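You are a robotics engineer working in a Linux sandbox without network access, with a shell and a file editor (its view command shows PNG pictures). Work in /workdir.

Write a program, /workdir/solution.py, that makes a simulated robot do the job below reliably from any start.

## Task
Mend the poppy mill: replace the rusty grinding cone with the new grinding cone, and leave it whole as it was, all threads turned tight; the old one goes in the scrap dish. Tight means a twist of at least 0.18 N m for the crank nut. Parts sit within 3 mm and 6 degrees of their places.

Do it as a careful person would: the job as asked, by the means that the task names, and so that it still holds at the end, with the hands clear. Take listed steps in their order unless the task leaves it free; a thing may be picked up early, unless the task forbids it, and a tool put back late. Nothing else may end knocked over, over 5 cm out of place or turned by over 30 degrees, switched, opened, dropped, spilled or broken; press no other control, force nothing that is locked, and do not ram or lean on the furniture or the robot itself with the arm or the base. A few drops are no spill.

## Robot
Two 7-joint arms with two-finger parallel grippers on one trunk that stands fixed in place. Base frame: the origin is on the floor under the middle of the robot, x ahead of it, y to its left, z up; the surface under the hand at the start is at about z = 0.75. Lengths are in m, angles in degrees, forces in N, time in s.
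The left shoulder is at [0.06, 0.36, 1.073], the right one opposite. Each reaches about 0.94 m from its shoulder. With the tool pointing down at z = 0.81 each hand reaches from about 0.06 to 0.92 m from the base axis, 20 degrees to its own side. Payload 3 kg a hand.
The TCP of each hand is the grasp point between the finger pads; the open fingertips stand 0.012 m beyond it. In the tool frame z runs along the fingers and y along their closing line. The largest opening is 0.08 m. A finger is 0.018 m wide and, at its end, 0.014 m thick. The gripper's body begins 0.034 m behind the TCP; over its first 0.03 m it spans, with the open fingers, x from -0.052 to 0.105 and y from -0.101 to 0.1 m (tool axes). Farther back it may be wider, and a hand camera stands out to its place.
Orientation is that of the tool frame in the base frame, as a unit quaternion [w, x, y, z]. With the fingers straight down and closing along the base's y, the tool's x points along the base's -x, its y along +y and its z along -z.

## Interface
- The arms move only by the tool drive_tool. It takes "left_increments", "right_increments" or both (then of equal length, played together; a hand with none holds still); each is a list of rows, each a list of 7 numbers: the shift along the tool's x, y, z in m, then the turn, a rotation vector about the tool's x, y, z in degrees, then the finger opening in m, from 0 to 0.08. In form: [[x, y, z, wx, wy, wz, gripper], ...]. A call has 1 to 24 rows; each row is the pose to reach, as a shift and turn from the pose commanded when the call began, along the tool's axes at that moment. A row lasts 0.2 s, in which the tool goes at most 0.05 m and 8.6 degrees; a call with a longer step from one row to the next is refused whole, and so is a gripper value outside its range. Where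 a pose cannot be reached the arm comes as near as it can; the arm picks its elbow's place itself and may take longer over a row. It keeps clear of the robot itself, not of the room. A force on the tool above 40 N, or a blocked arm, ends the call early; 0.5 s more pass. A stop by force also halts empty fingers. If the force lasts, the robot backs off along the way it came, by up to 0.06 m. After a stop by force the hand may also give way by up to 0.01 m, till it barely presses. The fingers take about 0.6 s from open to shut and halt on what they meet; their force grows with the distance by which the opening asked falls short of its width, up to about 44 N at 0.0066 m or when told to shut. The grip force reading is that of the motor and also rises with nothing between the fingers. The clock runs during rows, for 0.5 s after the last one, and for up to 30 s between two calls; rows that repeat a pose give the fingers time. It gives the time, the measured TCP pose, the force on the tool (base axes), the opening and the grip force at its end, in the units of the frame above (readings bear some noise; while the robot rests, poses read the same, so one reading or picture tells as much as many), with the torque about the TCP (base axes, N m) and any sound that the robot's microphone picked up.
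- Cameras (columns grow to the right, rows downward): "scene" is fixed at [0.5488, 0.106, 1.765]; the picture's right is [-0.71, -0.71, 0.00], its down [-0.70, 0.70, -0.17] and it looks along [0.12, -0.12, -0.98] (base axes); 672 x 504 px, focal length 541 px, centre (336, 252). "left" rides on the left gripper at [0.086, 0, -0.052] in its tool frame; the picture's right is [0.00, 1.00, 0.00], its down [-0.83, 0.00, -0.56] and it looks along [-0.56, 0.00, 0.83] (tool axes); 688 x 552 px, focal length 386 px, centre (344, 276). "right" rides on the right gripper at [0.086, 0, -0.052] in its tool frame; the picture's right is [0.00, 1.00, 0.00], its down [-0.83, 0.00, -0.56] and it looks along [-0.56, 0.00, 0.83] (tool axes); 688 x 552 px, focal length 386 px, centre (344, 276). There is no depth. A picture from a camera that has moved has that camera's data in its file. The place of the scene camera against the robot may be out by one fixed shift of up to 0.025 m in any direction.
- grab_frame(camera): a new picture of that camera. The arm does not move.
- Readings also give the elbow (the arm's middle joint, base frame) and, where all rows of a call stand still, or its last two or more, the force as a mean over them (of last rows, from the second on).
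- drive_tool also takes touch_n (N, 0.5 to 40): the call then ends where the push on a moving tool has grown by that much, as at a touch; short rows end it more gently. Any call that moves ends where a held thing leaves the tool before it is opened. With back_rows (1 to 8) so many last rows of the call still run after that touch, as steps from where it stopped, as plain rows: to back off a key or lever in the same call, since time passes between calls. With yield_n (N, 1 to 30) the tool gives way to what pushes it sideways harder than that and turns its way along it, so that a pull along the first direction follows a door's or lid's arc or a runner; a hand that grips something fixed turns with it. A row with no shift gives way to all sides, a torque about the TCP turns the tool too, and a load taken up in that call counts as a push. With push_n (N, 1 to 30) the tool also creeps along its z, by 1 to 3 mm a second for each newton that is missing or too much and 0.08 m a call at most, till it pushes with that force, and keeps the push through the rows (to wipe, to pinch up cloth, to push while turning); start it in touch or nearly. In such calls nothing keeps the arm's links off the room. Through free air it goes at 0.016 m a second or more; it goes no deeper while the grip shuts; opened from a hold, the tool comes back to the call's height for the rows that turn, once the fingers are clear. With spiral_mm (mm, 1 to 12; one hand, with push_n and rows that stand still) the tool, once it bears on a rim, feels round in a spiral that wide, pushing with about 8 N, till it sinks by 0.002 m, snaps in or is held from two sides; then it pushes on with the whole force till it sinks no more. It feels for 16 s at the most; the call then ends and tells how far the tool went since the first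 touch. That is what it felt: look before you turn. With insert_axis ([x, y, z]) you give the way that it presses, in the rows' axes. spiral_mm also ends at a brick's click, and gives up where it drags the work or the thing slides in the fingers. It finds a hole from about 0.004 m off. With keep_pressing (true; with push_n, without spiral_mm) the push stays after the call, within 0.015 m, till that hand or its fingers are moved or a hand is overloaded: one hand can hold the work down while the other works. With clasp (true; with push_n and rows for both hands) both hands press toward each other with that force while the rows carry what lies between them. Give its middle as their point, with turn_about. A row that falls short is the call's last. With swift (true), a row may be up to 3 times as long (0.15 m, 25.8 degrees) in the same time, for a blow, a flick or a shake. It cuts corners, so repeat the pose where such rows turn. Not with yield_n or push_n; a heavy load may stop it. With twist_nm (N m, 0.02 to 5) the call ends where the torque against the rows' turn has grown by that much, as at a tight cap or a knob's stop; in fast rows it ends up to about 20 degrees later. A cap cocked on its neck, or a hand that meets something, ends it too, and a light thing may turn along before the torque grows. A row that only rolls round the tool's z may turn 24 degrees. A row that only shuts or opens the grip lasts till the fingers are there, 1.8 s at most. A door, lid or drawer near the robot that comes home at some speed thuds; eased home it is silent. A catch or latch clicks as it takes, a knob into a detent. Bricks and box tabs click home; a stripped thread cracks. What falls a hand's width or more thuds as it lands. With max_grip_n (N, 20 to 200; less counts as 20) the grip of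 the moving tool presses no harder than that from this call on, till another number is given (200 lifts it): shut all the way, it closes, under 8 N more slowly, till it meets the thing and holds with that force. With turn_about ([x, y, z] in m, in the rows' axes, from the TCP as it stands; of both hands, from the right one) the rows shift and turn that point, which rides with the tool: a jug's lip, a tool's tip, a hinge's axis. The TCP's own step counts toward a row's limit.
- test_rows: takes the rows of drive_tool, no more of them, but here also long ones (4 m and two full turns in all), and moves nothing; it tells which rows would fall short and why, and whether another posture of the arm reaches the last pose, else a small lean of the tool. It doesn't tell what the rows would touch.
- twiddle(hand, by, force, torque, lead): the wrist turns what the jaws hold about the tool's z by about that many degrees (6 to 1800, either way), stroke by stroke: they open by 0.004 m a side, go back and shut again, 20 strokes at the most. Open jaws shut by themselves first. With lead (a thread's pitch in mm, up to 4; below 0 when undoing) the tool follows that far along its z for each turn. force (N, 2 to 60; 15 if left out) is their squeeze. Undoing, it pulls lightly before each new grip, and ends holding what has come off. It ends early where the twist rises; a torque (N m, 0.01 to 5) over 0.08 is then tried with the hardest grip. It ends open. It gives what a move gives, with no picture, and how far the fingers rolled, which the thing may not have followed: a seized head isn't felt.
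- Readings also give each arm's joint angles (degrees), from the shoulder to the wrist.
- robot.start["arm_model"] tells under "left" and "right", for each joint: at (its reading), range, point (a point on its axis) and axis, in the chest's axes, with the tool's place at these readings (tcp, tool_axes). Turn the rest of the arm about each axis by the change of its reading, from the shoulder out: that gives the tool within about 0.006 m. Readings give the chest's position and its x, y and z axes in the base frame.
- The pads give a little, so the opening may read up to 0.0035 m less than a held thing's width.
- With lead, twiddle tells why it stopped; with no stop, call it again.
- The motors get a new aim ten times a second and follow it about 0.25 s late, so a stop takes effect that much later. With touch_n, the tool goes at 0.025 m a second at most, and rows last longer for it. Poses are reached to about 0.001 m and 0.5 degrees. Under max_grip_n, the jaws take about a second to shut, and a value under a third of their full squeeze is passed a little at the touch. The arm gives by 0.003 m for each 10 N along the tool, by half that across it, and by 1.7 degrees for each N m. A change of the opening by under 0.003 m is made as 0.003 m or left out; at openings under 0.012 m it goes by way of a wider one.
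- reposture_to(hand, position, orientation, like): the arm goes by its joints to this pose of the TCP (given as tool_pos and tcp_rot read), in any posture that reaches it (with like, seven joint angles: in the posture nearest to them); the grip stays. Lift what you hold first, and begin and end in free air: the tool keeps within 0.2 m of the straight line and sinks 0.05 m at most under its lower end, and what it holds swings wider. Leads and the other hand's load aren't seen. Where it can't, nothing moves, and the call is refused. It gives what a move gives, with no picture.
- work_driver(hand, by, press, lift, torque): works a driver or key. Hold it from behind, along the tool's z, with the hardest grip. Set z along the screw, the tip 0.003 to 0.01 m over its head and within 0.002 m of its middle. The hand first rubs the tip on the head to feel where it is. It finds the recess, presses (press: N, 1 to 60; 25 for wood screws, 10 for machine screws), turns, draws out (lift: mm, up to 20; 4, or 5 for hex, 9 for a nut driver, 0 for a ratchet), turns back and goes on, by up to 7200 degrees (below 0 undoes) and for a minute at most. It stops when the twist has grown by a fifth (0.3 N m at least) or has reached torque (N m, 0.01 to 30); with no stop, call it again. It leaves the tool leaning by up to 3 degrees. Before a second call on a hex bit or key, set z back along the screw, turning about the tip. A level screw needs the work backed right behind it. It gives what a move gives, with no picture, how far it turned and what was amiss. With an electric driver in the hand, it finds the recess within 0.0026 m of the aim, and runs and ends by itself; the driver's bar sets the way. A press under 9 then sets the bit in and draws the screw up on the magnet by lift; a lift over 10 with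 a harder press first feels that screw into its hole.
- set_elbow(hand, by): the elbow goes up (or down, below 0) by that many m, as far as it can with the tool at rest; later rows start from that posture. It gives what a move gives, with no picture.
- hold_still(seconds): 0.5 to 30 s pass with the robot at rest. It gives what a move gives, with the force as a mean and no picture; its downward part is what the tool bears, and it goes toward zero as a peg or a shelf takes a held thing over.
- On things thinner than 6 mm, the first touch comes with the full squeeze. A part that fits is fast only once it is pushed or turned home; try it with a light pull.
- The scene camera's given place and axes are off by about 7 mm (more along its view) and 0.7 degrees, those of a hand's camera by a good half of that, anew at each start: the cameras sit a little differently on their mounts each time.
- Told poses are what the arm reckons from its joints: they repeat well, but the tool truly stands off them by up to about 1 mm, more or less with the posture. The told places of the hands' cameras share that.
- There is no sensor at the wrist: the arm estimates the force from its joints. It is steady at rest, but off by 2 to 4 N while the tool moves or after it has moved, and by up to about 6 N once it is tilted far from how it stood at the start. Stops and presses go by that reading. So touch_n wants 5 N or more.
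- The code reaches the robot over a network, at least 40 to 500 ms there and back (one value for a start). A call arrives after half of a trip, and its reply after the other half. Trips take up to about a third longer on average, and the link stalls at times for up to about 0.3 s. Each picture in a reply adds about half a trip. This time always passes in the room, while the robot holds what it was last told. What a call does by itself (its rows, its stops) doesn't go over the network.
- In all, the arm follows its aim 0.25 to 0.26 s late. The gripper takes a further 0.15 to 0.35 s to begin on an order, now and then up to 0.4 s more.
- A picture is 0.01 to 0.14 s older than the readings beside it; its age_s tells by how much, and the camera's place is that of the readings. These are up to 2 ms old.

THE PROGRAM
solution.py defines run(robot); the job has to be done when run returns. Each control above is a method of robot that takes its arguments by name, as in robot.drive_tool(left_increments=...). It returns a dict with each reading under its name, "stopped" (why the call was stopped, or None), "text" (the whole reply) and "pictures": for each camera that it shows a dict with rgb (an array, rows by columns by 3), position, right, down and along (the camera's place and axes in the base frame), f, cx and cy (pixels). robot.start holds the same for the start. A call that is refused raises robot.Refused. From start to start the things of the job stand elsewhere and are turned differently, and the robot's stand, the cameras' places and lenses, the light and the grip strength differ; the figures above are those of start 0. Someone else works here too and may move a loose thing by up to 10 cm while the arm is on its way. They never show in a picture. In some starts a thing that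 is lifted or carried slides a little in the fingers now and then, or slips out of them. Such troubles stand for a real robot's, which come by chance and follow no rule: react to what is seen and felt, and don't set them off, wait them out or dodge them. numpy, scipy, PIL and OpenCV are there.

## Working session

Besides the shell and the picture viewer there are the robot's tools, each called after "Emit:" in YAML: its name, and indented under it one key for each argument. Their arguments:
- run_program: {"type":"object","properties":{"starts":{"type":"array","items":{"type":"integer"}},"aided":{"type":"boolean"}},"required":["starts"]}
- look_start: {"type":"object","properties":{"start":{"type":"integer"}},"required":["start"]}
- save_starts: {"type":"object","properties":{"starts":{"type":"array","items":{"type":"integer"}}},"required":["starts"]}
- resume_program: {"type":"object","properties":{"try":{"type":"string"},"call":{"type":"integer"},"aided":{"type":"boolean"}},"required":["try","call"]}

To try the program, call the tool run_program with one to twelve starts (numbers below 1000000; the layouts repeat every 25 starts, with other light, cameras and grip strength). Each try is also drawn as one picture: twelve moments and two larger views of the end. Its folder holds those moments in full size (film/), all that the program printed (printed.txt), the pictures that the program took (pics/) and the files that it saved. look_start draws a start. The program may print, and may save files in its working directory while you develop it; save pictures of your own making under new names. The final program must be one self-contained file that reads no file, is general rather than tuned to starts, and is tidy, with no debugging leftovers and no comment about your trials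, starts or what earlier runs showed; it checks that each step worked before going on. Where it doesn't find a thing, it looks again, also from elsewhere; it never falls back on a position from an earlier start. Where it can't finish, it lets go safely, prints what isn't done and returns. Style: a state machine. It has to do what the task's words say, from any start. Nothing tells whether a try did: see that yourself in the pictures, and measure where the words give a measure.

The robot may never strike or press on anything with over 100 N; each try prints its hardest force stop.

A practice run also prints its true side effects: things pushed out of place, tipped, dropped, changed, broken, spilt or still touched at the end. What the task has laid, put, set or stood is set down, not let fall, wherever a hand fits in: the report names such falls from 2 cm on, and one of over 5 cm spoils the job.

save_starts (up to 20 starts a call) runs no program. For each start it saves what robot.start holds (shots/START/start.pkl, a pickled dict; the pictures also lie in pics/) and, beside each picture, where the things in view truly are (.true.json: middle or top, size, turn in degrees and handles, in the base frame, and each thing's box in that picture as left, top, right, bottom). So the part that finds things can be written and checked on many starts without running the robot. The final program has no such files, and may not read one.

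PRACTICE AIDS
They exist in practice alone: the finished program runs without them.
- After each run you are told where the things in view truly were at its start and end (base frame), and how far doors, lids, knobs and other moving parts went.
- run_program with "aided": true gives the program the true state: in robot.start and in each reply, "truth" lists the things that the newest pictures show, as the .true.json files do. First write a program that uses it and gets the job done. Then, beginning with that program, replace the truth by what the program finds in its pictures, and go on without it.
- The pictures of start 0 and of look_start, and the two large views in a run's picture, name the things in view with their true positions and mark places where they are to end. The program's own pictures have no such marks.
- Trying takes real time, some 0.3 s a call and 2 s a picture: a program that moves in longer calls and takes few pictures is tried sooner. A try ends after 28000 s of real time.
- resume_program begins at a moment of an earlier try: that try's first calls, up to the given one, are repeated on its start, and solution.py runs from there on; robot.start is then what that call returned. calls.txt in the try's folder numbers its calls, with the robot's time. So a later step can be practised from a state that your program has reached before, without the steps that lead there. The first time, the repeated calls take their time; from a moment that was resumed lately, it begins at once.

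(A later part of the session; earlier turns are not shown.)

```bash
cd /workdir; cat dev/src/60_plan* dev/src/65_rec*
```

```text
# ---------------------------------------------------------------- the parts and where the hands fit in

SPINDLE_TIP = 0.140
BOARD_THICKNESS = 0.012
KNOB = vec(82, 0, 32) * MM
HOVER = 0.045
CLEARANCE = 1.2 * MM
STRAIGHT = 12
MOST_LEAN = 52
SIDEWAYS = vec(0, 1, 0)


class Handle:
    """Where the fingers can close on a part, given in mm: spots that lie midway between the pads.

    They close along the given direction, or else any way across the part's axis, with the TCP short of the spots.
    The poorer the grip, the higher its cost.
    """

    def __init__(self, spots, width, short, closing=None, cost=0.0):
        self.spots, self.width, self.short = spots * MM, width * MM, short * MM
        self.middle, self.closing, self.cost = self.spots.mean(axis=0), closing, cost

    def is_pinched(self, hold):
        x, _, z = hold(self.spots).T
        return np.count_nonzero((np.abs(x) < 8 * MM) & (z > -7 * MM) & (z < 12 * MM)) >= 5


class Part:
    """A loose part. It goes on the mill by its first handle; seat is the height of its foot there."""

    def __init__(self, name, shape, seat, middle, handles, period=None, colour=None):
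        self.name, self.shape, self.handles, self.period, self.colour = name, shape, handles, period, colour
        self.seat, self.middle = seat * MM, vec(*middle) * MM
        self.core = Shape().circle(7, 0, 12).points + (KNOB if shape is CRANK else self.middle)
        self.pose = self.last_seen = None
        self.searched = False
        self.spurned, self.missed = [], []

    def lose(self):
        self.last_seen, self.pose, self.searched = self.pose or self.last_seen, None, False

    def as_before(self, pose, before):
        """Of the poses that look the same, the one that is most upright and turned most as before."""
        if self.period != 180:
            return pose
        same = [pose @ Pose(self.middle, turn(180 * axis)) @ Pose(-self.middle) for axis in np.eye(4, 3)]
        return max(same, key=lambda other: 100 * other.axis[2] + other.R[:, 0] @ before.R[:, 0])


def is_black(red, green, blue):
    return (green < 0.42) & (red < 1.8 * blue + 0.08) & (blue < 1.35 * red + 0.03)


def is_red(red, green, blue):
    return (red > 1.65 * green) & (red > 2 * blue)


def is_not_red(red, green, blue):
    return red < 1.75 * green


def make_parts():
    def post(x, low, high):
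        return grid([x], [0], np.arange(low + 0.5, high))

    def ring(r, z):
        return Shape().circle(r, z, 12).points / MM

    nut = [Handle(post(0, 6, 16), 27.2, 3), Handle(ring(6, 8), 16, 3, UP, 0.8)]
    crank = [Handle(post(0, 0, 14), 22, 7, SIDEWAYS), Handle(post(82, 17, 35), 23.6, 3), Handle(ring(8, 7), 14, 3, UP, 0.8)]
    bridge = [Handle(post(x, 0, 9), 22, 6, SIDEWAYS, abs(x) / 80) for x in (0, -30, 30, -55, 55)]
    bridge += [Handle(grid([x], ticks(10, 2), [4.5]), 9, 4, UP, abs(x) / 80) for x in (-15, 15, -45, 45)]
    cone = [Handle(post(0, 22, 44), 18, 6), Handle(ring(6.5, 22), 44, 3, UP, 1.5), Handle(post(0, -2, 4), 41, 5, None, 3.0)]
    return (Part("crank nut", NUT, 128, (0, 0, 9), nut, None, is_black),
            Part("crank", CRANK, 114, (41, 0, 12), crank, 360, is_red),
            Part("bearing bridge", BRIDGE, 105, (0, 0, 4.5), bridge, 180),
            Part("rusty grinding cone", CONE, 60, (0, 0, 16), cone, None, is_red),
            Part("new grinding cone", CONE, 60, (0, 0, 16), cone, None, is_not_red))


def gap_between(shape, pose, others):
    """About the least distance between a shape and any of the others."""
    least, points, back = 1.0, pose(shape.points), pose.inverse()
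    for other, at in others:
        theirs = at(other.points)
        if (theirs.min(axis=0) - points.max(axis=0))[:2].max() < 0.04 > (points.min(axis=0) - theirs.max(axis=0))[:2].max():
            least = min(least, other.distance(at.inverse()(points)).min(), shape.distance(back(theirs)).min())
    return least


def grasp_choices(part, righting):
    """Ways to close on a part as (cost, handle, tool pose); it costs to have to set it down, and more if not upright."""
    pose = part.pose
    for handle in part.handles:
        if handle.closing is None:
            closings = [pose.R @ about_z(yaw - pose.yaw)[:, 1] for yaw in range(0, 360, 15)]
            level = unit(np.cross(UP, pose.axis))
            closings += [level, -level] if 5 < pose.tilt < 175 else []
        else:
            closings = [pose.R @ handle.closing, -pose.R @ handle.closing]
        for closing in (closing for closing in closings if abs(closing[2]) < 0.7):
            down = unit(closing * closing[2] - UP)
            straight = [] if handle.closing is UP else [-pose.axis]
            for along in straight + [turn(closing * pitch) @ down for pitch in ticks(50, 5)]:
                tool = Pose(pose(handle.middle) - handle.short * along, np.c_[np.cross(closing, along), closing, along])
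                askew, lean = angle_between(-along, pose.axis), lean_of(tool)
                if handle is part.handles[0] and askew < STRAIGHT:
                    cost = 0.05 * askew
                else:
                    left = righting * max(0.0, askew - 45 - 20 * max(0.0, unit((tool.R.T @ pose.axis)[:2])[0]))
                    cost = 2.0 + handle.cost + 0.003 * askew + 0.06 * left + 0.08 * max(0.0, left - 80)
                if lean < MOST_LEAN:
                    yield cost + 0.02 * lean, handle, tool


class Bench:
    """What is known of the things on the table."""

    def __init__(self):
        self.parts = self.nut, self.crank, self.bridge, self.rusty, self.new = make_parts()
        self.mill = self.board = self.dish = None
        self.first_seen = []

    @property
    def table(self):
        return self.mill.p[2] - BOARD_THICKNESS

    def loose(self, *without):
        return [(part.shape, part.pose) for part in self.parts if part.pose and part not in without]

    def things(self, *without):
        fixed = [(MILL, self.mill), (BOARD, self.board), (DISH, self.dish)]
        return [(shape, pose) for shape, pose in fixed if pose] + self.loose(*without)

    def home(self, part):
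        return self.mill.raised(part.seat)

    def move_mill(self, mill):
        for part in self.parts:
            if self.on_spindle(part):
                part.pose = mill @ self.mill.inverse() @ part.pose
        self.mill = mill

    def on_spindle(self, part):
        return bool(part.pose) and span(part.pose.p, self.mill.p) < 5 * MM and part.pose.tilt < 15 \
            and part.pose.p[2] < self.mill.p[2] + SPINDLE_TIP

    def seated(self, part):
        return self.on_spindle(part) and abs(part.pose.p[2] - self.home(part).p[2]) < 2.2 * MM and part.pose.tilt < 4.5

    def at_home(self, part):
        return self.seated(part) and (not part.period or abs(wrap(part.pose.yaw - self.mill.yaw, part.period)) < 2.7)

    def in_dish(self, part):
        x, y, z = self.dish.inverse()(part.pose(part.middle))
        return max(abs(x), abs(y)) < 0.04 and z < 0.03

    def clear_of_mill(self, part):
        return gap_between(part.shape, part.pose, [(MILL, self.mill.raised(z)) for z in (0, 0.02)]) > 0.005

    def clear_of_dish(self, part):
        return gap_between(part.shape, part.pose, [(DISH, self.dish)]) > 0.005

    def ground(self, place):
        """Height of the table, board or dish at a place."""
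        if self.dish and np.abs(self.dish.inverse()(place)[:2]).max() < 0.05:
            return self.dish.p[2] + 4 * MM
        return self.mill.p[2] if (np.abs(self.board.inverse()(place)[:2]) < (0.34, 0.165)).all() else self.table

    def room(self, shape, pose, *without):
        return min(gap_between(shape, pose, self.things(*without)), pose(shape.points)[:, 2].min() - self.table)

    def hand_room(self, tool, fingers, *without):
        return min(self.room(fingers, tool, *without), self.room(PALM, tool, *without))

    def travel_height(self, arm, goal, opening):
        """The lowest height at which the hand and its load pass clear of everything on the way."""
        bodies = [(PALM, Pose()), (fingers_shape(max(opening, arm.gap)), Pose())]
        bodies += [(arm.part.shape, arm.hold)] if arm.part else []
        angle = arm.between(arm.aim, goal, ())[1]
        n = int(max(span(arm.aim.p, goal.p) / 0.02, angle / 12)) + 2
        way = arm.between(arm.aim, goal, np.linspace(0, 1, n))[0]
        top = self.mill.p[2] + 0.25
        z = min(arm.aim.p[2], goal.p[2])
        for tool in way:
            while z < top and min(self.room(shape, tool.at_height(z) @ offset) for shape, offset in bodies) < 0.011:
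                z += 0.005
        return z

    # ---- taking

    def plan_grasp(self, part, arms, clearance=CLEARANCE):
        """The best of the arms' grasps as (arm, handle, tool pose, opening), or None; the first arm is preferred."""
        best, least = None, np.inf
        for cost, handle, tool in sorted(grasp_choices(part, part is not self.rusty), key=lambda choice: choice[0]):
            if cost >= least:
                break
            efforts = [self.effort(arm, part, handle, tool) + 0.6 * rank for rank, arm in enumerate(arms)]
            for wider, penalty in ((0.020, 0.0), (0.010, 0.5), (0.005, 1.0)):
                total = cost + min(efforts) + penalty
                cleared = total < least and self.clear_grasp(part, handle, tool, handle.width + wider, clearance)
                if cleared and total + cleared[1] < least:
                    best, least = (arms[np.argmin(efforts)], handle, cleared[0], handle.width + wider), total + cleared[1]
        return best

    def effort(self, arm, part, handle, tool):
        """A cost for the arm to get to a grasp, and with it to the mill or the dish."""
        if not all(arm.reaches(pose) for pose in (tool, backed(tool, HOVER), tool.raised(0.04))) \
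                or any(arm is other and alike(tool, failed, 0.015, 9) for other, failed in part.spurned):
            return np.inf
        fitting = self.home(part) @ part.pose.inverse() @ tool
        unfit = part.period and handle is part.handles[0] and lean_of(fitting) < STRAIGHT and not arm.reaches(fitting)
        unfit = unfit or part is self.rusty and not self.on_spindle(part) and span(arm.shoulder, self.dish.p) > 0.82
        return abs(arm.wrist(tool) - arm.wrist(arm.aim)) / 600 + abs(arm.wrist(tool) + 20) / 500 + 1.1 * bool(unfit)

    def clear_grasp(self, part, handle, tool, opening, clearance):
        """The grasp raised till the hand is clear, and a cost for what it lacks in depth and room; or None."""
        fingers, shut = fingers_shape(opening), fingers_shape(handle.width + 3 * MM)
        rise = 0.0
        while handle.is_pinched(tool.raised(rise).inverse() @ part.pose):
            grasp = tool.raised(rise)
            lack = clearance - self.room(fingers, grasp, part)
            if lack <= 0:
                lack = max(clearance - self.room(PALM, grasp), -gap_between(shut, grasp, [(part.shape, part.pose)]))
            if lack <= 0:
                if min(self.hand_room(backed(grasp, d), fingers) for d in (0.006, 0.014, 0.025, 0.04)) < clearance - MM:
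                    return None
                return grasp, 60 * rise + 60 * max(0.0, 0.012 - self.room(PALM, grasp, part))
            rise += lack + 0.1 * MM
        return None

    def leading(self, arms):
        """An arm and its tool poses that lead the crank's knob round to its place; or None."""
        off = wrap(self.crank.pose.yaw - self.mill.yaw)
        cranks = [self.home(self.crank).turned(yaw) for yaw in np.linspace(off, 0, int(abs(off) / 2) + 2)]
        for arm, flip in itertools.product(arms, (0, 180)):
            tools = [pointing_down(crank(KNOB), crank.yaw + flip) for crank in cranks]
            if all(arm.reaches(tool) for tool in tools + [tools[0].raised(0.03), tools[-1].raised(0.03)]):
                return arm, tools
        return None

    # ---- putting

    def fitting(self, arm):
        """Where the tool holds its part just over the spindle's tip, or None if the arm can't."""
        part, over = arm.part, self.mill.raised(SPINDLE_TIP + 0.008)
        tools = [over.turned(yaw) @ arm.hold.inverse() for yaw in range(0, 360, part.period or 10)]
        tools = [tool for tool in tools if arm.reaches(tool) and lean_of(tool) < STRAIGHT + 3]
        if not tools or arm.handle is not part.handles[0]:
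            return None
        return tools[0] if part.period else min(tools, key=lambda tool: abs(arm.wrist(tool) - arm.wrist(arm.aim)))

    def sinking(self, arm, tool, depth):
        """How much of that depth the tool can sink before the hand is in the way."""
        fingers = fingers_shape(arm.handle.width + 0.010)
        while depth > 0 and self.hand_room(tool.raised(-depth), fingers) < CLEARANCE:
            depth -= 0.5 * MM
        return depth

    def set_downs(self, arm, places, tilts):
        """Tool poses that rest the held part on level places; its axis leans by the first of the tilts that will do."""
        part, fingers = arm.part, fingers_shape(arm.handle.width + 0.016)
        natural = Pose(R=FLIP.R @ arm.hold.R)
        for tilt in tilts:
            pose = Pose(R=turn(turn_of(swing(natural.axis, UP)) * max(0.0, 1 - tilt / max(natural.tilt, 1e-6))) @ natural.R)
            pose = pose.shifted(-vec(*pose(part.middle)[:2], pose(part.shape.points)[:, 2].min()))
            tool = pose @ arm.hold.inverse()
            rise = max(0.0, -tool(fingers.points)[:, 2].min())
            if lean_of(tool) > MOST_LEAN or rise > 0.009 or tool(PALM.points)[:, 2].min() + rise < 0.006:
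                continue
            for place in places:
                if part.period and pose.tilt < 30:
                    yaws = [self.mill.yaw - pose.yaw + d for d in (0, 180, 90, -90, 45, -45, 135, -135)]
                else:
                    yaws = [(arm.aim @ FLIP).yaw] + [arm.bearing(place) + d for d in (0, -90, 90, 180, -45, 45, -135, 135)]
                for yaw in yaws:
                    yield Pose(place + UP * rise, about_z(yaw)) @ tool

    def parking(self, arm, worker, scene):
        """Where the tool sets its part down on the free table, upright if it can, within the worker's reach."""
        part = arm.part
        places = grid(self.mill.p[0] - np.arange(0.19, 0.30, 0.02), self.mill.p[1] + ticks(0.26, 0.02), [self.table])
        patch = grid(ticks(0.03, 0.01), ticks(0.03, 0.01), [0])
        colours = sample(scene.smooth, scene.project(places[:, None] + patch)) + 1
        tints = colours / colours.sum(axis=2, keepdims=True)
        odd = (np.abs(tints - np.median(tints, axis=(0, 1))).sum(axis=2) > 0.12).mean(axis=1)
        away = places - self.mill.p
        costs = np.linalg.norm(away, axis=1) + 0.3 * odd - 0.15 * worker.sense * away[:, 1]
        others = [(shape, pose) for shape, pose in self.things(part) if shape is not BOARD]
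        if (FLIP @ arm.hold).tilt > 30:
            nearest = np.min([shape.distance(pose.inverse()(places)) for shape, pose in others], axis=0)
            costs -= 3 * np.minimum(nearest, 0.13)
        for tool in self.set_downs(arm, places[np.argsort(costs)], range(0, 181, 5)):
            pose = tool @ arm.hold
            if arm.reaches(tool) and arm.reaches(tool.raised(0.15)) and arm.reaches(backed(tool, HOVER)) \
                    and self.within_grasp(worker, part, pose) \
                    and gap_between(part.shape, pose, others) > 0.039 \
                    and gap_between(part.shape, pose, [(BOARD, self.board)]) > 0.025 \
                    and gap_between(PALM, tool, self.things(part)) > 0.012:
                return tool
        return None

    def within_grasp(self, arm, part, pose):
        """Whether the arm could take the part from about that pose, in a way that suits the mill if it stands upright."""
        if not part.period or pose.tilt > 30:
            return arm.reaches(pointing_down(pose.p + UP * 0.12, arm.bearing(pose.p)))
        return any(all(arm.reaches(pointing_down(at.p + UP * z, at.yaw + flip + off))
                       for at, z, off in ((pose, 0.12, -8), (pose, 0.02, 8), (self.home(part), 0.05, 0))) for flip in (0, 180))

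    def scrapping(self, arm):
        """Where the tool sets its part down in the dish, leaning out where the arm is too short; or None."""
        toward = unit((arm.shoulder - self.dish.p) * (1, 1, 0))
        fingers = fingers_shape(arm.handle.width + 0.016)
        askew = (FLIP @ arm.hold).tilt
        for inward, lean in ((0, 0), (0.012, 0), (0.012, 5), (0.015, 10), (0.015, 15)):
            place = self.dish.p + toward * inward + UP * (4 + 0.37 * lean) * MM
            for tool in self.set_downs(arm, [place], [0] * (askew < 25) + [askew]):
                tool = Pose(place, turn(np.cross(UP, toward) * lean)) @ tool.shifted(-place)
                if arm.reaches(tool) and arm.reaches(tool.raised(0.05)) and self.room(PALM, tool) > 0.008 \
                        and self.room(fingers, tool.raised(2 * MM)) > 0:
                    return tool
        return None


# ---------------------------------------------------------------- recognising the parts

SURE, CERTAIN = 0.55, 0.74


def has_colour(part, views, pose, others):
    """Whether the part shows its colour at this pose in one of the views, or is hidden in all."""
    colours = [(view.colour(pose(part.core), others), view.white) for view in views if part.colour]
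    verdicts = [part.colour(*(colour + 4) / white) for colour, white in colours if colour is not None]
    return any(verdicts) or not verdicts


def judge(part, views, pose, others):
    return support(views, part.shape, pose, others) - 0.25 * (not has_colour(part, views, pose, others))


def recognise(bench, part, views, guess, radius):
    """The part near a guess of its pose: (how well it fits, pose)."""
    others, found = bench.things(part), []
    guesses = [guess.turned(yaw) for yaw in (ticks(9, 1.5) if part.period else [0])]
    spreads = spread(3, 3, 2.5, 3) if guess.tilt > 3 else spread(4, 0.7, 0.7, 4)
    spreads[5] *= bool(part.period)
    for pose in [guess] + [pose for _, pose in hunt(views[-1], part.shape, guesses, radius, 3)]:
        pose = refine(views, part.shape, pose, spreads, others, pivot=Pose(pose(part.middle), pose.R))
        found.append((judge(part, views, pose, others), pose))
    return max(found, key=lambda find: find[0])


def recognise_on_spindle(bench, part, views):
    """The part at whatever height and turn it sits on the spindle: (how well it fits, pose)."""
    others, home, found = bench.things(part), bench.home(part), []
    heights = grid([0], [0], np.arange(-2 * MM, SPINDLE_TIP - part.seat + 2 * MM, 0.7 * MM))
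    for yaw in np.arange(-part.period / 2, part.period / 2, 2) if part.period else [0]:
        scores = sum(sweep(view, part.shape, home.turned(yaw), heights, 1.0) for view in views)
        found.append((scores.max(), home.turned(yaw).shifted(heights[scores.argmax()])))
    spreads = spread(0.5, 2, 1.5, 2 * bool(part.period))
    poses = [refine(views, part.shape, pose, spreads, others, (3, 2, 2))
             for pose in [home] + [pose for _, pose in distinct(found, part.shape, 3, 2 * MM)]]
    return max(((judge(part, views, pose, others), pose) for pose in poses), key=lambda find: find[0])


def measure_hold(view, part, handle, hold):
    """How the part sits in the fingers, where it last sat as hold: (how well it fits, hold)."""
    view, fingers = view.bare, [(fingers_shape(handle.width + 1.5 * MM), view.tool)]
    pinched = handle.middle - handle.short * hold.R[2]
    hold = hold.shifted(-hold(pinched) * (0, 1, 0))
    slides = grid(ticks(0.014, 0.5 * MM), [0], np.arange(-0.008, 0.016, 0.5 * MM))
    found = []
    for pitch in ticks(32, 4):
        swung = Pose(R=turn((0, pitch, 0))) @ hold
        scores = sweep(view, part.shape, view.tool @ swung, slides @ view.tool.R.T, 1.0)
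        scores -= 0.001 * abs(pitch) + 3 * np.abs(slides[:, 0])
        found.append((scores.max(), swung.shifted(slides[scores.argmax()])))
    fits = []
    for _, guess in [(0, hold), found[len(found) // 2]] + distinct(found, part.shape, 3, 2 * MM):
        spreads = vec(1.5 * MM, 0.5 * MM, 0.3 * MM if guess is hold else MM, 0.4, 0.4, 1.5 * bool(part.period))
        pose = refine([view], part.shape, view.tool @ guess, spreads, fingers, (5, 3, 2, 2), view.tool)
        new, quality = view.tool.inverse() @ pose, support([view], part.shape, pose, fingers)
        change = 0.006 * min(angle_between(new.axis, hold.axis), 12) + 6 * np.linalg.norm(new(pinched) - hold(pinched))
        fits.append((quality - change, quality, new))
    return max(fits, key=lambda fit: fit[0])[1:]
```

```bash
cd /workdir; cat dev/src/68_search*; sed -n 1,270p dev/src/70_job.py
```

```text
# ---------------------------------------------------------------- searching for a part that is lost

class Terrain:
    """The heights of what a part can come to rest on, around a place."""

    CELL, HALF = 2 * MM, 0.26

    def __init__(self, things, table, place):
        self.corner = place[:2] - self.HALF
        n = len(ticks(self.HALF, self.CELL))
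        floor = grid(ticks(self.HALF, self.CELL), ticks(self.HALF, self.CELL), [table]) + place * (1, 1, 0)
        heights = np.zeros(len(floor))
        for shape, pose in things:
            corners, back = pose(shape.points), pose.inverse()
            near = ((floor > corners.min(axis=0) - 0.012) & (floor < corners.max(axis=0) + 0.012))[:, :2].all(axis=1)
            if near.any():
                tops = 0.3 * shape.last_hit(back(floor[near]), back(floor[near] + 0.3 * UP))
                heights[near] = np.maximum(heights[near], tops)
        self.heights = (table + heights).reshape(n, n).T.astype(np.float32)

    def landings(self, points, places):
        """The places, each at the height at which points that are shifted there touch down."""
        cells = ((points[:, :2] - self.corner) / self.CELL).astype(np.float32) + (places[:, None, :2] / self.CELL).astype(np.float32)
        return np.c_[places[:, :2], (sample(self.heights, cells) - points[:, 2].astype(np.float32)).max(axis=1)]


class Changes:
    """Where the scene shows other edges than it did at the start."""

    def __init__(self, before, after):
        first, last = (np.log(cv2.GaussianBlur(view.rgb, (0, 0), 1.2) + 20) for view in (before, after))
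        self.view = after
        self.mask = (np.hypot(*np.gradient(last - first, axis=(0, 1))).max(axis=2) > 0.045).astype(np.uint8)

    def covered(self, things):
        mask = np.zeros_like(self.mask)
        for shape, pose in things:
            outline = cv2.convexHull(np.round(self.view.project(pose(shape.points))).astype(np.int32))
            cv2.polylines(cv2.fillConvexPoly(mask, outline, 1), [outline], True, 1, 9)
        return mask

    def places(self, z, width, known):
        """Places at height z with a change about that wide, other than at the known things."""
        return blobs(self.view, self.mask > self.covered(known), z, width, 0.12)

    def share(self, shape, pose, unknowable):
        """The share of a shape's outline that may be new in the scene."""
        mask = cv2.dilate(self.mask | self.covered(unknowable), np.ones((3, 3), np.uint8))
        uv = self.view.edges(shape, pose)[1]
        return 1 - sample(1 - mask.astype(np.float32), uv[None]).mean()


def ways_to_lie(part, askew):
    """Turns in which the part lies on the flat, or else at any slant; its middle is at the origin."""
    def circle(period, step, radius):
        return np.linspace(0, period, int(period * radius / step) + 1, endpoint=False)

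    if part.period:
        turns = [about_z(yaw) @ turn((0, pitch, 0)) @ turn((roll, 0, 0))
                 for pitch in (ticks(80, 10) if askew else ticks(6, 6))
                 for yaw in circle(part.period, 9 if askew else 4, np.cos(np.radians(pitch)))
                 for roll in range(0, part.period, 30 if askew else 90)]
    else:
        turns = [about_z(yaw) @ turn((0, tilt, 0)) for tilt in (range(0, 181, 15) if askew else (0, 42, 90, 107, 180))
                 for yaw in circle(360, 14, np.sin(np.radians(tilt)))]
    return [Pose(-R @ part.middle, R) for R in turns]


def colour_map(view, part):
    """From 0 to 1 for each pixel: how much of its neighbourhood has the part's colour."""
    shown = part.colour(*(view.smooth.transpose(2, 0, 1) + 4) / view.white) if part.colour else view.free
    return cv2.GaussianBlur(shown.astype(np.float32), (0, 0), 7)


def resting_places(terrains, points, places):
    """Where a thing's middle may be over the places: with the thing on top of all, or under some of it."""
    layers = [terrain.landings(points, places) for terrain in terrains]
    floor = terrains[1].landings(np.zeros((1, 3)), places)[:, 2]
    lower = [low[(low[:, 2] < high[:, 2] - 3 * MM) & (low[:, 2] > floor)] for high, low in zip(layers, layers[1:])]
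    return np.vstack(layers[:1] + lower)


def spot(bench, part, views, place, radius, askew):
    """The likeliest poses of the part with its middle within radius of a place: a list of (how well it fits, pose)."""
    terrains = [Terrain([thing for thing in bench.things(part) if thing[0] not in above], bench.table, place)
                for above in ((), (CRANK, BRIDGE), (CRANK, BRIDGE, MILL, CONE))]
    coarse = 6 if askew and part.period else 4
    step = coarse * views[0].pixel(place)
    places = grid(ticks(radius, step), ticks(radius, step), [0])
    places = places[np.linalg.norm(places, axis=1) <= radius] + place
    maps, core, tries = [colour_map(view, part) for view in views], part.core.mean(axis=0), []
    for way in ways_to_lie(part, askew):
        landings = resting_places(terrains, way(part.shape.points[::3]), places)
        scores = 0.3 * sum(sample(shown, view.project(landings + way(core))[None])[0] for view, shown in zip(views, maps))
        likely = np.flatnonzero(scores > scores.max() - 0.15 * len(views))
        middle = landings[likely[len(likely) // 2]]
        tries.append((way.shifted(middle), landings[likely] - middle, scores[likely]))
    for view in views:
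        tries = [(pose, shifts, scores + sweep(view, part.shape, pose, shifts, coarse / 2)) for pose, shifts, scores in tries]
        tries = sorted(tries, key=lambda item: -item[2].max())[:max(150, len(tries) // 4)]
    found = [(scores.max(), pose.shifted(shifts[scores.argmax()])) for pose, shifts, scores in tries]
    fits = [settle(bench, part, views, pose) for _, pose in distinct(found, part.shape, 14, 6 * MM)]
    return [polish(bench, part, views, fit) for fit in distinct(fits, part.shape, 3, 6 * MM)]


def settle(bench, part, views, pose, reaches=(8, 6, 4, 3, 2, 2)):
    """The pose fitted to the views, and how well; it counts against it to float or to sink into things."""
    others = bench.things(part)
    pose = refine(views, part.shape, pose, spread(4, 4, 6, 6), others, reaches, Pose(pose(part.middle)))
    unlikely = np.clip(30 * (abs(bench.room(part.shape, pose, part)) - 2 * MM), 0, 0.12)
    return judge(part, views, pose, others) - unlikely, pose


def polish(bench, part, views, fit):
    """The fit, or a better one that nudges lead to: first large ones, then small ones."""
    sizes = vec(5 * MM, 5 * MM, 4 * MM, 18, *((7, 5) if part.period else (18, 0)))
    nudges = [sign * nudge for nudge in np.diag(sizes) for sign in (1, -1) if nudge.any()]
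    flips = [vec(0, 0, 4 * MM, 180, 0, 0)] * (part.shape is NUT)
    centre = Pose(part.core.mean(axis=0))
    for steps, reaches in ((nudges + flips, (8, 6, 4, 3, 2, 2)), (0.45 * np.array(nudges), (4, 3, 2, 2))):
        for _ in range(4):
            poses = [(fit[1] @ centre).nudged(step) @ centre.inverse() for step in steps]
            best = max((settle(bench, part, views, pose, reaches) for pose in poses), key=lambda other: other[0])
            if best[0] < fit[0] + 0.015:
                break
            fit = best
    return fit


def likely_places(bench, part, changes):
    """Where to look for a lost part, as (place, radius): near where it was, at changes of the scene, then all over."""
    mill, last = bench.mill.p, part.last_seen(part.middle)
    width, radius = (0.10, 0.055) if part.period else (0.04, 0.035)
    known = bench.loose() + [(MILL, bench.mill)]
    ranked = [(span(place, last) / 2, place, radius) for place in changes.places(mill[2], width, known + bench.first_seen)]
    ranked += [(span(mill, last) - 0.03, mill, 0.09), (0.08, last, 0.06)]
    ranked += [(0.3 + span(place, last), place, radius) for place in changes.places(mill[2], width, [])]
    ranked += [(1 + span(place, last), place, 0.1) for place in grid([-0.28, -0.14, 0, 0.14], ticks(0.28, 0.14), [0]) + mill]
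    searched = []
    for _, place, radius in sorted(ranked, key=lambda item: item[0]):
        if all(span(place, other) + radius > wide + 0.02 for other, wide in searched):
            searched.append((place, radius))
    return searched


# ---------------------------------------------------------------- the job

BOARD_TOP = 0.762
NUT_OPENING, NUT_GRIP = 0.040, 0.014
THREAD_START = 8 * MM
TIGHTEN_TO = 0.28
MOST_STATES, MOST_MISHAPS, MOST_REPEATS = 300, 20, 7


class Job:
    """The state machine: each state is a method that returns the next one, or None at the end."""

    def __init__(self, robot):
        self.robot, self.bench = robot, Bench()
        self.arms = [Arm(robot, side) for side in ("left", "right")]
        self.arm = self.worker = self.arms[0]
        self.scene = self.scene_camera = None
        self.part = self.delivery = self.wanted = None
        self.threaded = self.tight = True
        self.scrapped = self.toppled = self.mill_in_doubt = False
        self.clearance = CLEARANCE
        self.mishaps = collections.Counter()

    def run(self):
        state = self.survey
        try:
            for _ in range(MOST_STATES):
                try:
                    state = state()
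                except Slipped:
                    state = self.after_slip
                except (Blocked, self.robot.Refused):
                    state = self.back_off
                if state is None:
                    return print("The mill is mended and the rusty cone lies in the scrap dish.")
            raise Stuck("It takes too many tries.")
        except Exception as reason:
            self.give_up(reason)

    # ---- moving and looking

    def mishap(self, what):
        print(what)
        self.mishaps[what] += 1
        if self.mishaps[what] > MOST_REPEATS or sum(self.mishaps.values()) > MOST_MISHAPS:
            raise Stuck(what)

    def retire(self, arm):
        if span(arm.aim.p, arm.rest.p) > 0.01:
            arm.rise_to(BOARD_TOP + 0.22)
            arm.go(arm.rest, 0.048)
            if abs(arm.joints[2]) > 20:
                arm.unwind()

    def use(self, arm):
        if arm is not self.arm or abs(arm.joints[2]) > 50:
            self.retire(self.arm)
        self.arm = arm
        return arm

    def arms_by_choice(self):
        return sorted(self.arms, key=lambda arm: arm is not self.worker)

    def nearest_arm(self, place):
        return min(self.arms, key=lambda arm: span(arm.shoulder, place))

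    def travel(self, goal, opening=None, settle=1):
        """Up, across and down to a pose, no higher than the things on the way need."""
        arm = self.arm
        z = self.bench.travel_height(arm, goal, opening or arm.opening)
        arm.rise_to(z)
        if z > goal.p[2] + MM:
            arm.go(arm.within_reach(goal.at_height(z)))
        arm.go(goal, opening=opening, settle=settle)

    def overview(self):
        """A picture of the scene with the arms out of the way."""
        for arm in self.arms:
            self.retire(arm)
        picture = self.robot.grab_frame(camera="scene")["pictures"]["scene"]
        return View(picture, self.scene_camera or told_camera(picture))

    def look_at(self, place, height, yaw=0):
        """A picture of a place from that height over it, with the hand turned by yaw from straight out."""
        arm = self.arm
        tool = pointing_down(place + UP * height, arm.bearing(place) + yaw)
        self.travel(arm.within_reach(tool.nudged(vec(0.15 * height, 0, 0, 0, 0, 0))), 0.05)
        return arm.look()

    def look_round(self, place):
        """Pictures of a place from several sides; on the mill from all four."""
        on_mill = span(place, self.bench.mill.p) < 0.02
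        height = 0.14 if span(place, self.bench.mill.p) > 0.2 or on_mill else 0.19
        able = [arm for arm in self.arms_by_choice() if arm.reaches(pointing_down(place + UP * height, arm.bearing(place)))]
        arm = self.use(able[0] if able else self.nearest_arm(place))
        return [self.look_at(place, height, arm.sense * yaw) for yaw in ((0, 90, -90, -180) if on_mill else (0, 75, -75))]

    def confirm(self, part, radius=0.0, view=None, trusting=False):
        """Looks whether the part lies where it is thought to; if not, it counts as lost, unless that place is trusted."""
        bench, views = self.bench, [view or self.arm.look()]
        if bench.on_spindle(part):
            quality, pose = recognise_on_spindle(bench, part, views)
        else:
            quality, pose = recognise(bench, part, views, part.pose, radius)
        if quality > (CERTAIN if trusting else SURE):
            part.pose = pose
        elif not trusting:
            part.lose()
            self.mishap(f"The {part.name} isn't where it was expected.")
        return part.pose is not None

    def check_hold(self):
        """Takes a picture and finds how the held part now sits in the fingers."""
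        arm = self.arm
        view = arm.look()
        quality, hold = measure_hold(view, arm.part, arm.handle, arm.hold)
        if quality > SURE:
            arm.hold = hold
        return view

    # ---- states: getting to know the bench

    def survey(self):
        for _ in range(2):
            self.scene = self.overview()
            self.bench.mill, quality = find_mill(self.scene, BOARD_TOP)
            if quality > SURE:
                return self.measure
        for arm in self.arms:
            self.use(arm).go(pointing_down(vec(0.6, 0.1 * arm.sense, 1.1), 0), settle=1)
            self.bench.mill, quality = find_mill(arm.look(), BOARD_TOP)
            if quality > SURE:
                return self.measure
        raise Stuck("The mill is nowhere to be seen.")

    def measure(self):
        """Measures the mill from close by, and by it the cameras."""
        bench = self.bench
        self.use(self.nearest_arm(bench.mill.p))
        view = self.look_at(bench.mill.p - vec(0.05, 0, 0), 0.25)
        mill, quality = fit_mill(view, bench.mill.at_height(BOARD_TOP), 0.04)
        if quality < SURE:
            self.mishap("The mill doesn't show where it was expected.")
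            return self.survey
        bench.mill = mill
        for part in bench.parts[:4]:
            part.pose = bench.home(part)
        arm = self.worker = self.use(self.nearest_arm(mill.p))
        views = []
        for yaw in (80, 0, -80):
            self.travel(pointing_down(mill.p + UP * 0.19, arm.bearing(mill.p) + yaw), NUT_OPENING)
            views.append(arm.look())
        arm.eye, mill = measure_mill(views, views[0].tool.inverse() @ views[0].camera, mill)
        bench.move_mill(mill)
        seen, quality = fit_mill(self.scene, mill, 0.04)
        if quality > SURE:
            self.scene.camera = self.scene_camera = calibrate_scene(self.scene, seen, mill)
        return self.take_stock

    def take_stock(self):
        bench, scene = self.bench, self.scene
        bench.board = find_board(scene, bench.mill)
        dish, quality = find_dish(scene, bench.mill.p[2])
        bench.dish = dish if quality > SURE else None
        others = bench.things()
        cones = [pose for _, pose in hunt(scene, CONE, [Pose(bench.mill.p)], 0.36, 30, 1.0)
                 if in_workspace(pose.p) and span(pose.p, bench.mill.p) > 0.09]
        cone = max(cones, key=lambda pose: judge(bench.new, [scene], pose, others))
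        bench.new.pose = cone.at_height(bench.ground(cone.p))
        bench.first_seen = [(MILL, bench.mill)] + bench.loose()
        return self.choose

    # ---- state: what comes next

    def choose(self):
        bench = self.bench
        if self.mill_in_doubt:
            return self.seek_mill
        for part in bench.parts:
            if part.pose is None:
                self.part = part
                return self.search
        if bench.dish is None:
            return self.seek_dish
        order = [bench.new, bench.bridge, bench.crank, bench.nut]
        if self.wanted:
            self.part, self.delivery, in_the_way = self.wanted, self.park, []
        elif not (self.scrapped and bench.in_dish(bench.rusty)):
            self.part, self.delivery = bench.rusty, self.scrap
            in_the_way = [part for part in order if not bench.clear_of_dish(part)]
            in_the_way += [part for part in order[1:] if not (bench.clear_of_mill(part) or bench.clear_of_mill(bench.rusty))]
        else:
            order = list(itertools.dropwhile(bench.at_home, order))
            if order == [bench.nut] and bench.on_spindle(bench.nut) or not order and not self.tight:
                return self.screw
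            if not order:
                return self.inspect
            if order[0] is bench.crank and bench.seated(bench.crank) and self.threaded:
                return self.straighten
            self.part, self.delivery = order[0], self.fit
            in_the_way = [part for part in order[1:] if not bench.clear_of_mill(part)]
        if in_the_way:
            self.part, self.delivery = max(in_the_way, key=lambda part: part.pose(part.middle)[2]), self.park
        if self.threaded and bench.on_spindle(self.part):
            self.part, self.delivery = bench.nut, self.park
            return self.unscrew
        return self.pick

    # ---- states: the nut and the crank on the spindle

    def surround_nut(self):
        """Brings the open fingers round the nut on the spindle."""
        arm, bench = self.use(self.worker), self.bench
        self.part = bench.nut
        place = bench.mill.at_height(bench.nut.pose.p[2] + NUT_GRIP).p
        yaw = (arm.aim @ FLIP).yaw if span(arm.aim.p, place) < 0.02 else arm.bearing(place)
        self.travel(pointing_down(place + UP * 0.03, yaw), NUT_OPENING, 0)
        if arm.feel(-UP * 0.03, 10) > 2 * MM:
            raise Blocked
        return arm

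    def turn_nut(self, degrees, torque):
        tight = self.arm.twiddle(degrees, torque)
        self.bench.nut.pose = self.bench.mill.at_height(self.arm.pose.p[2] - NUT_GRIP)
        return tight

    def leave_nut(self):
        """Draws back from the nut and looks how it and the crank sit."""
        arm, bench = self.arm, self.bench
        arm.grip(NUT_OPENING)
        arm.go(backed(arm.aim, HOVER), settle=1)
        view = arm.look()
        return self.confirm(bench.nut, view=view) and self.confirm(bench.crank, view=view)

    def unscrew(self):
        arm, nut = self.surround_nut(), self.bench.nut
        self.tight = False
        for _ in range(6):
            self.turn_nut(-1800, 1.0)
            if arm.opening == 0 and abs(arm.gap - nut.handles[0].width) < 3.5 * MM:
                self.threaded = self.toppled = False
                arm.take(nut, nut.handles[0])
                arm.grip(0.0)
                return self.lift
        raise Blocked

    def screw(self):
        bench, nut = self.bench, self.bench.nut
        self.surround_nut()
        self.threaded, tight = True, False
        for _ in range(6):
            turns = (nut.pose.p[2] - bench.home(nut).p[2]) / THREAD_PITCH + 1.5
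            if not tight and turns > 0.5:
                tight = self.turn_nut(min(1800, round(360 * turns)), TIGHTEN_TO)
        self.tight = tight
        if self.leave_nut() and not (tight and bench.seated(nut)):
            self.tight = False
            self.mishap("The crank nut hasn't come tight.")
            return self.choose if bench.seated(nut) else self.unscrew_again
        return self.choose

    def unscrew_again(self):
        self.delivery = self.fit
        return self.unscrew

    def straighten(self):
        """Eases the nut and leads the crank by its knob back to its place."""
        bench, crank = self.bench, self.bench.crank
```

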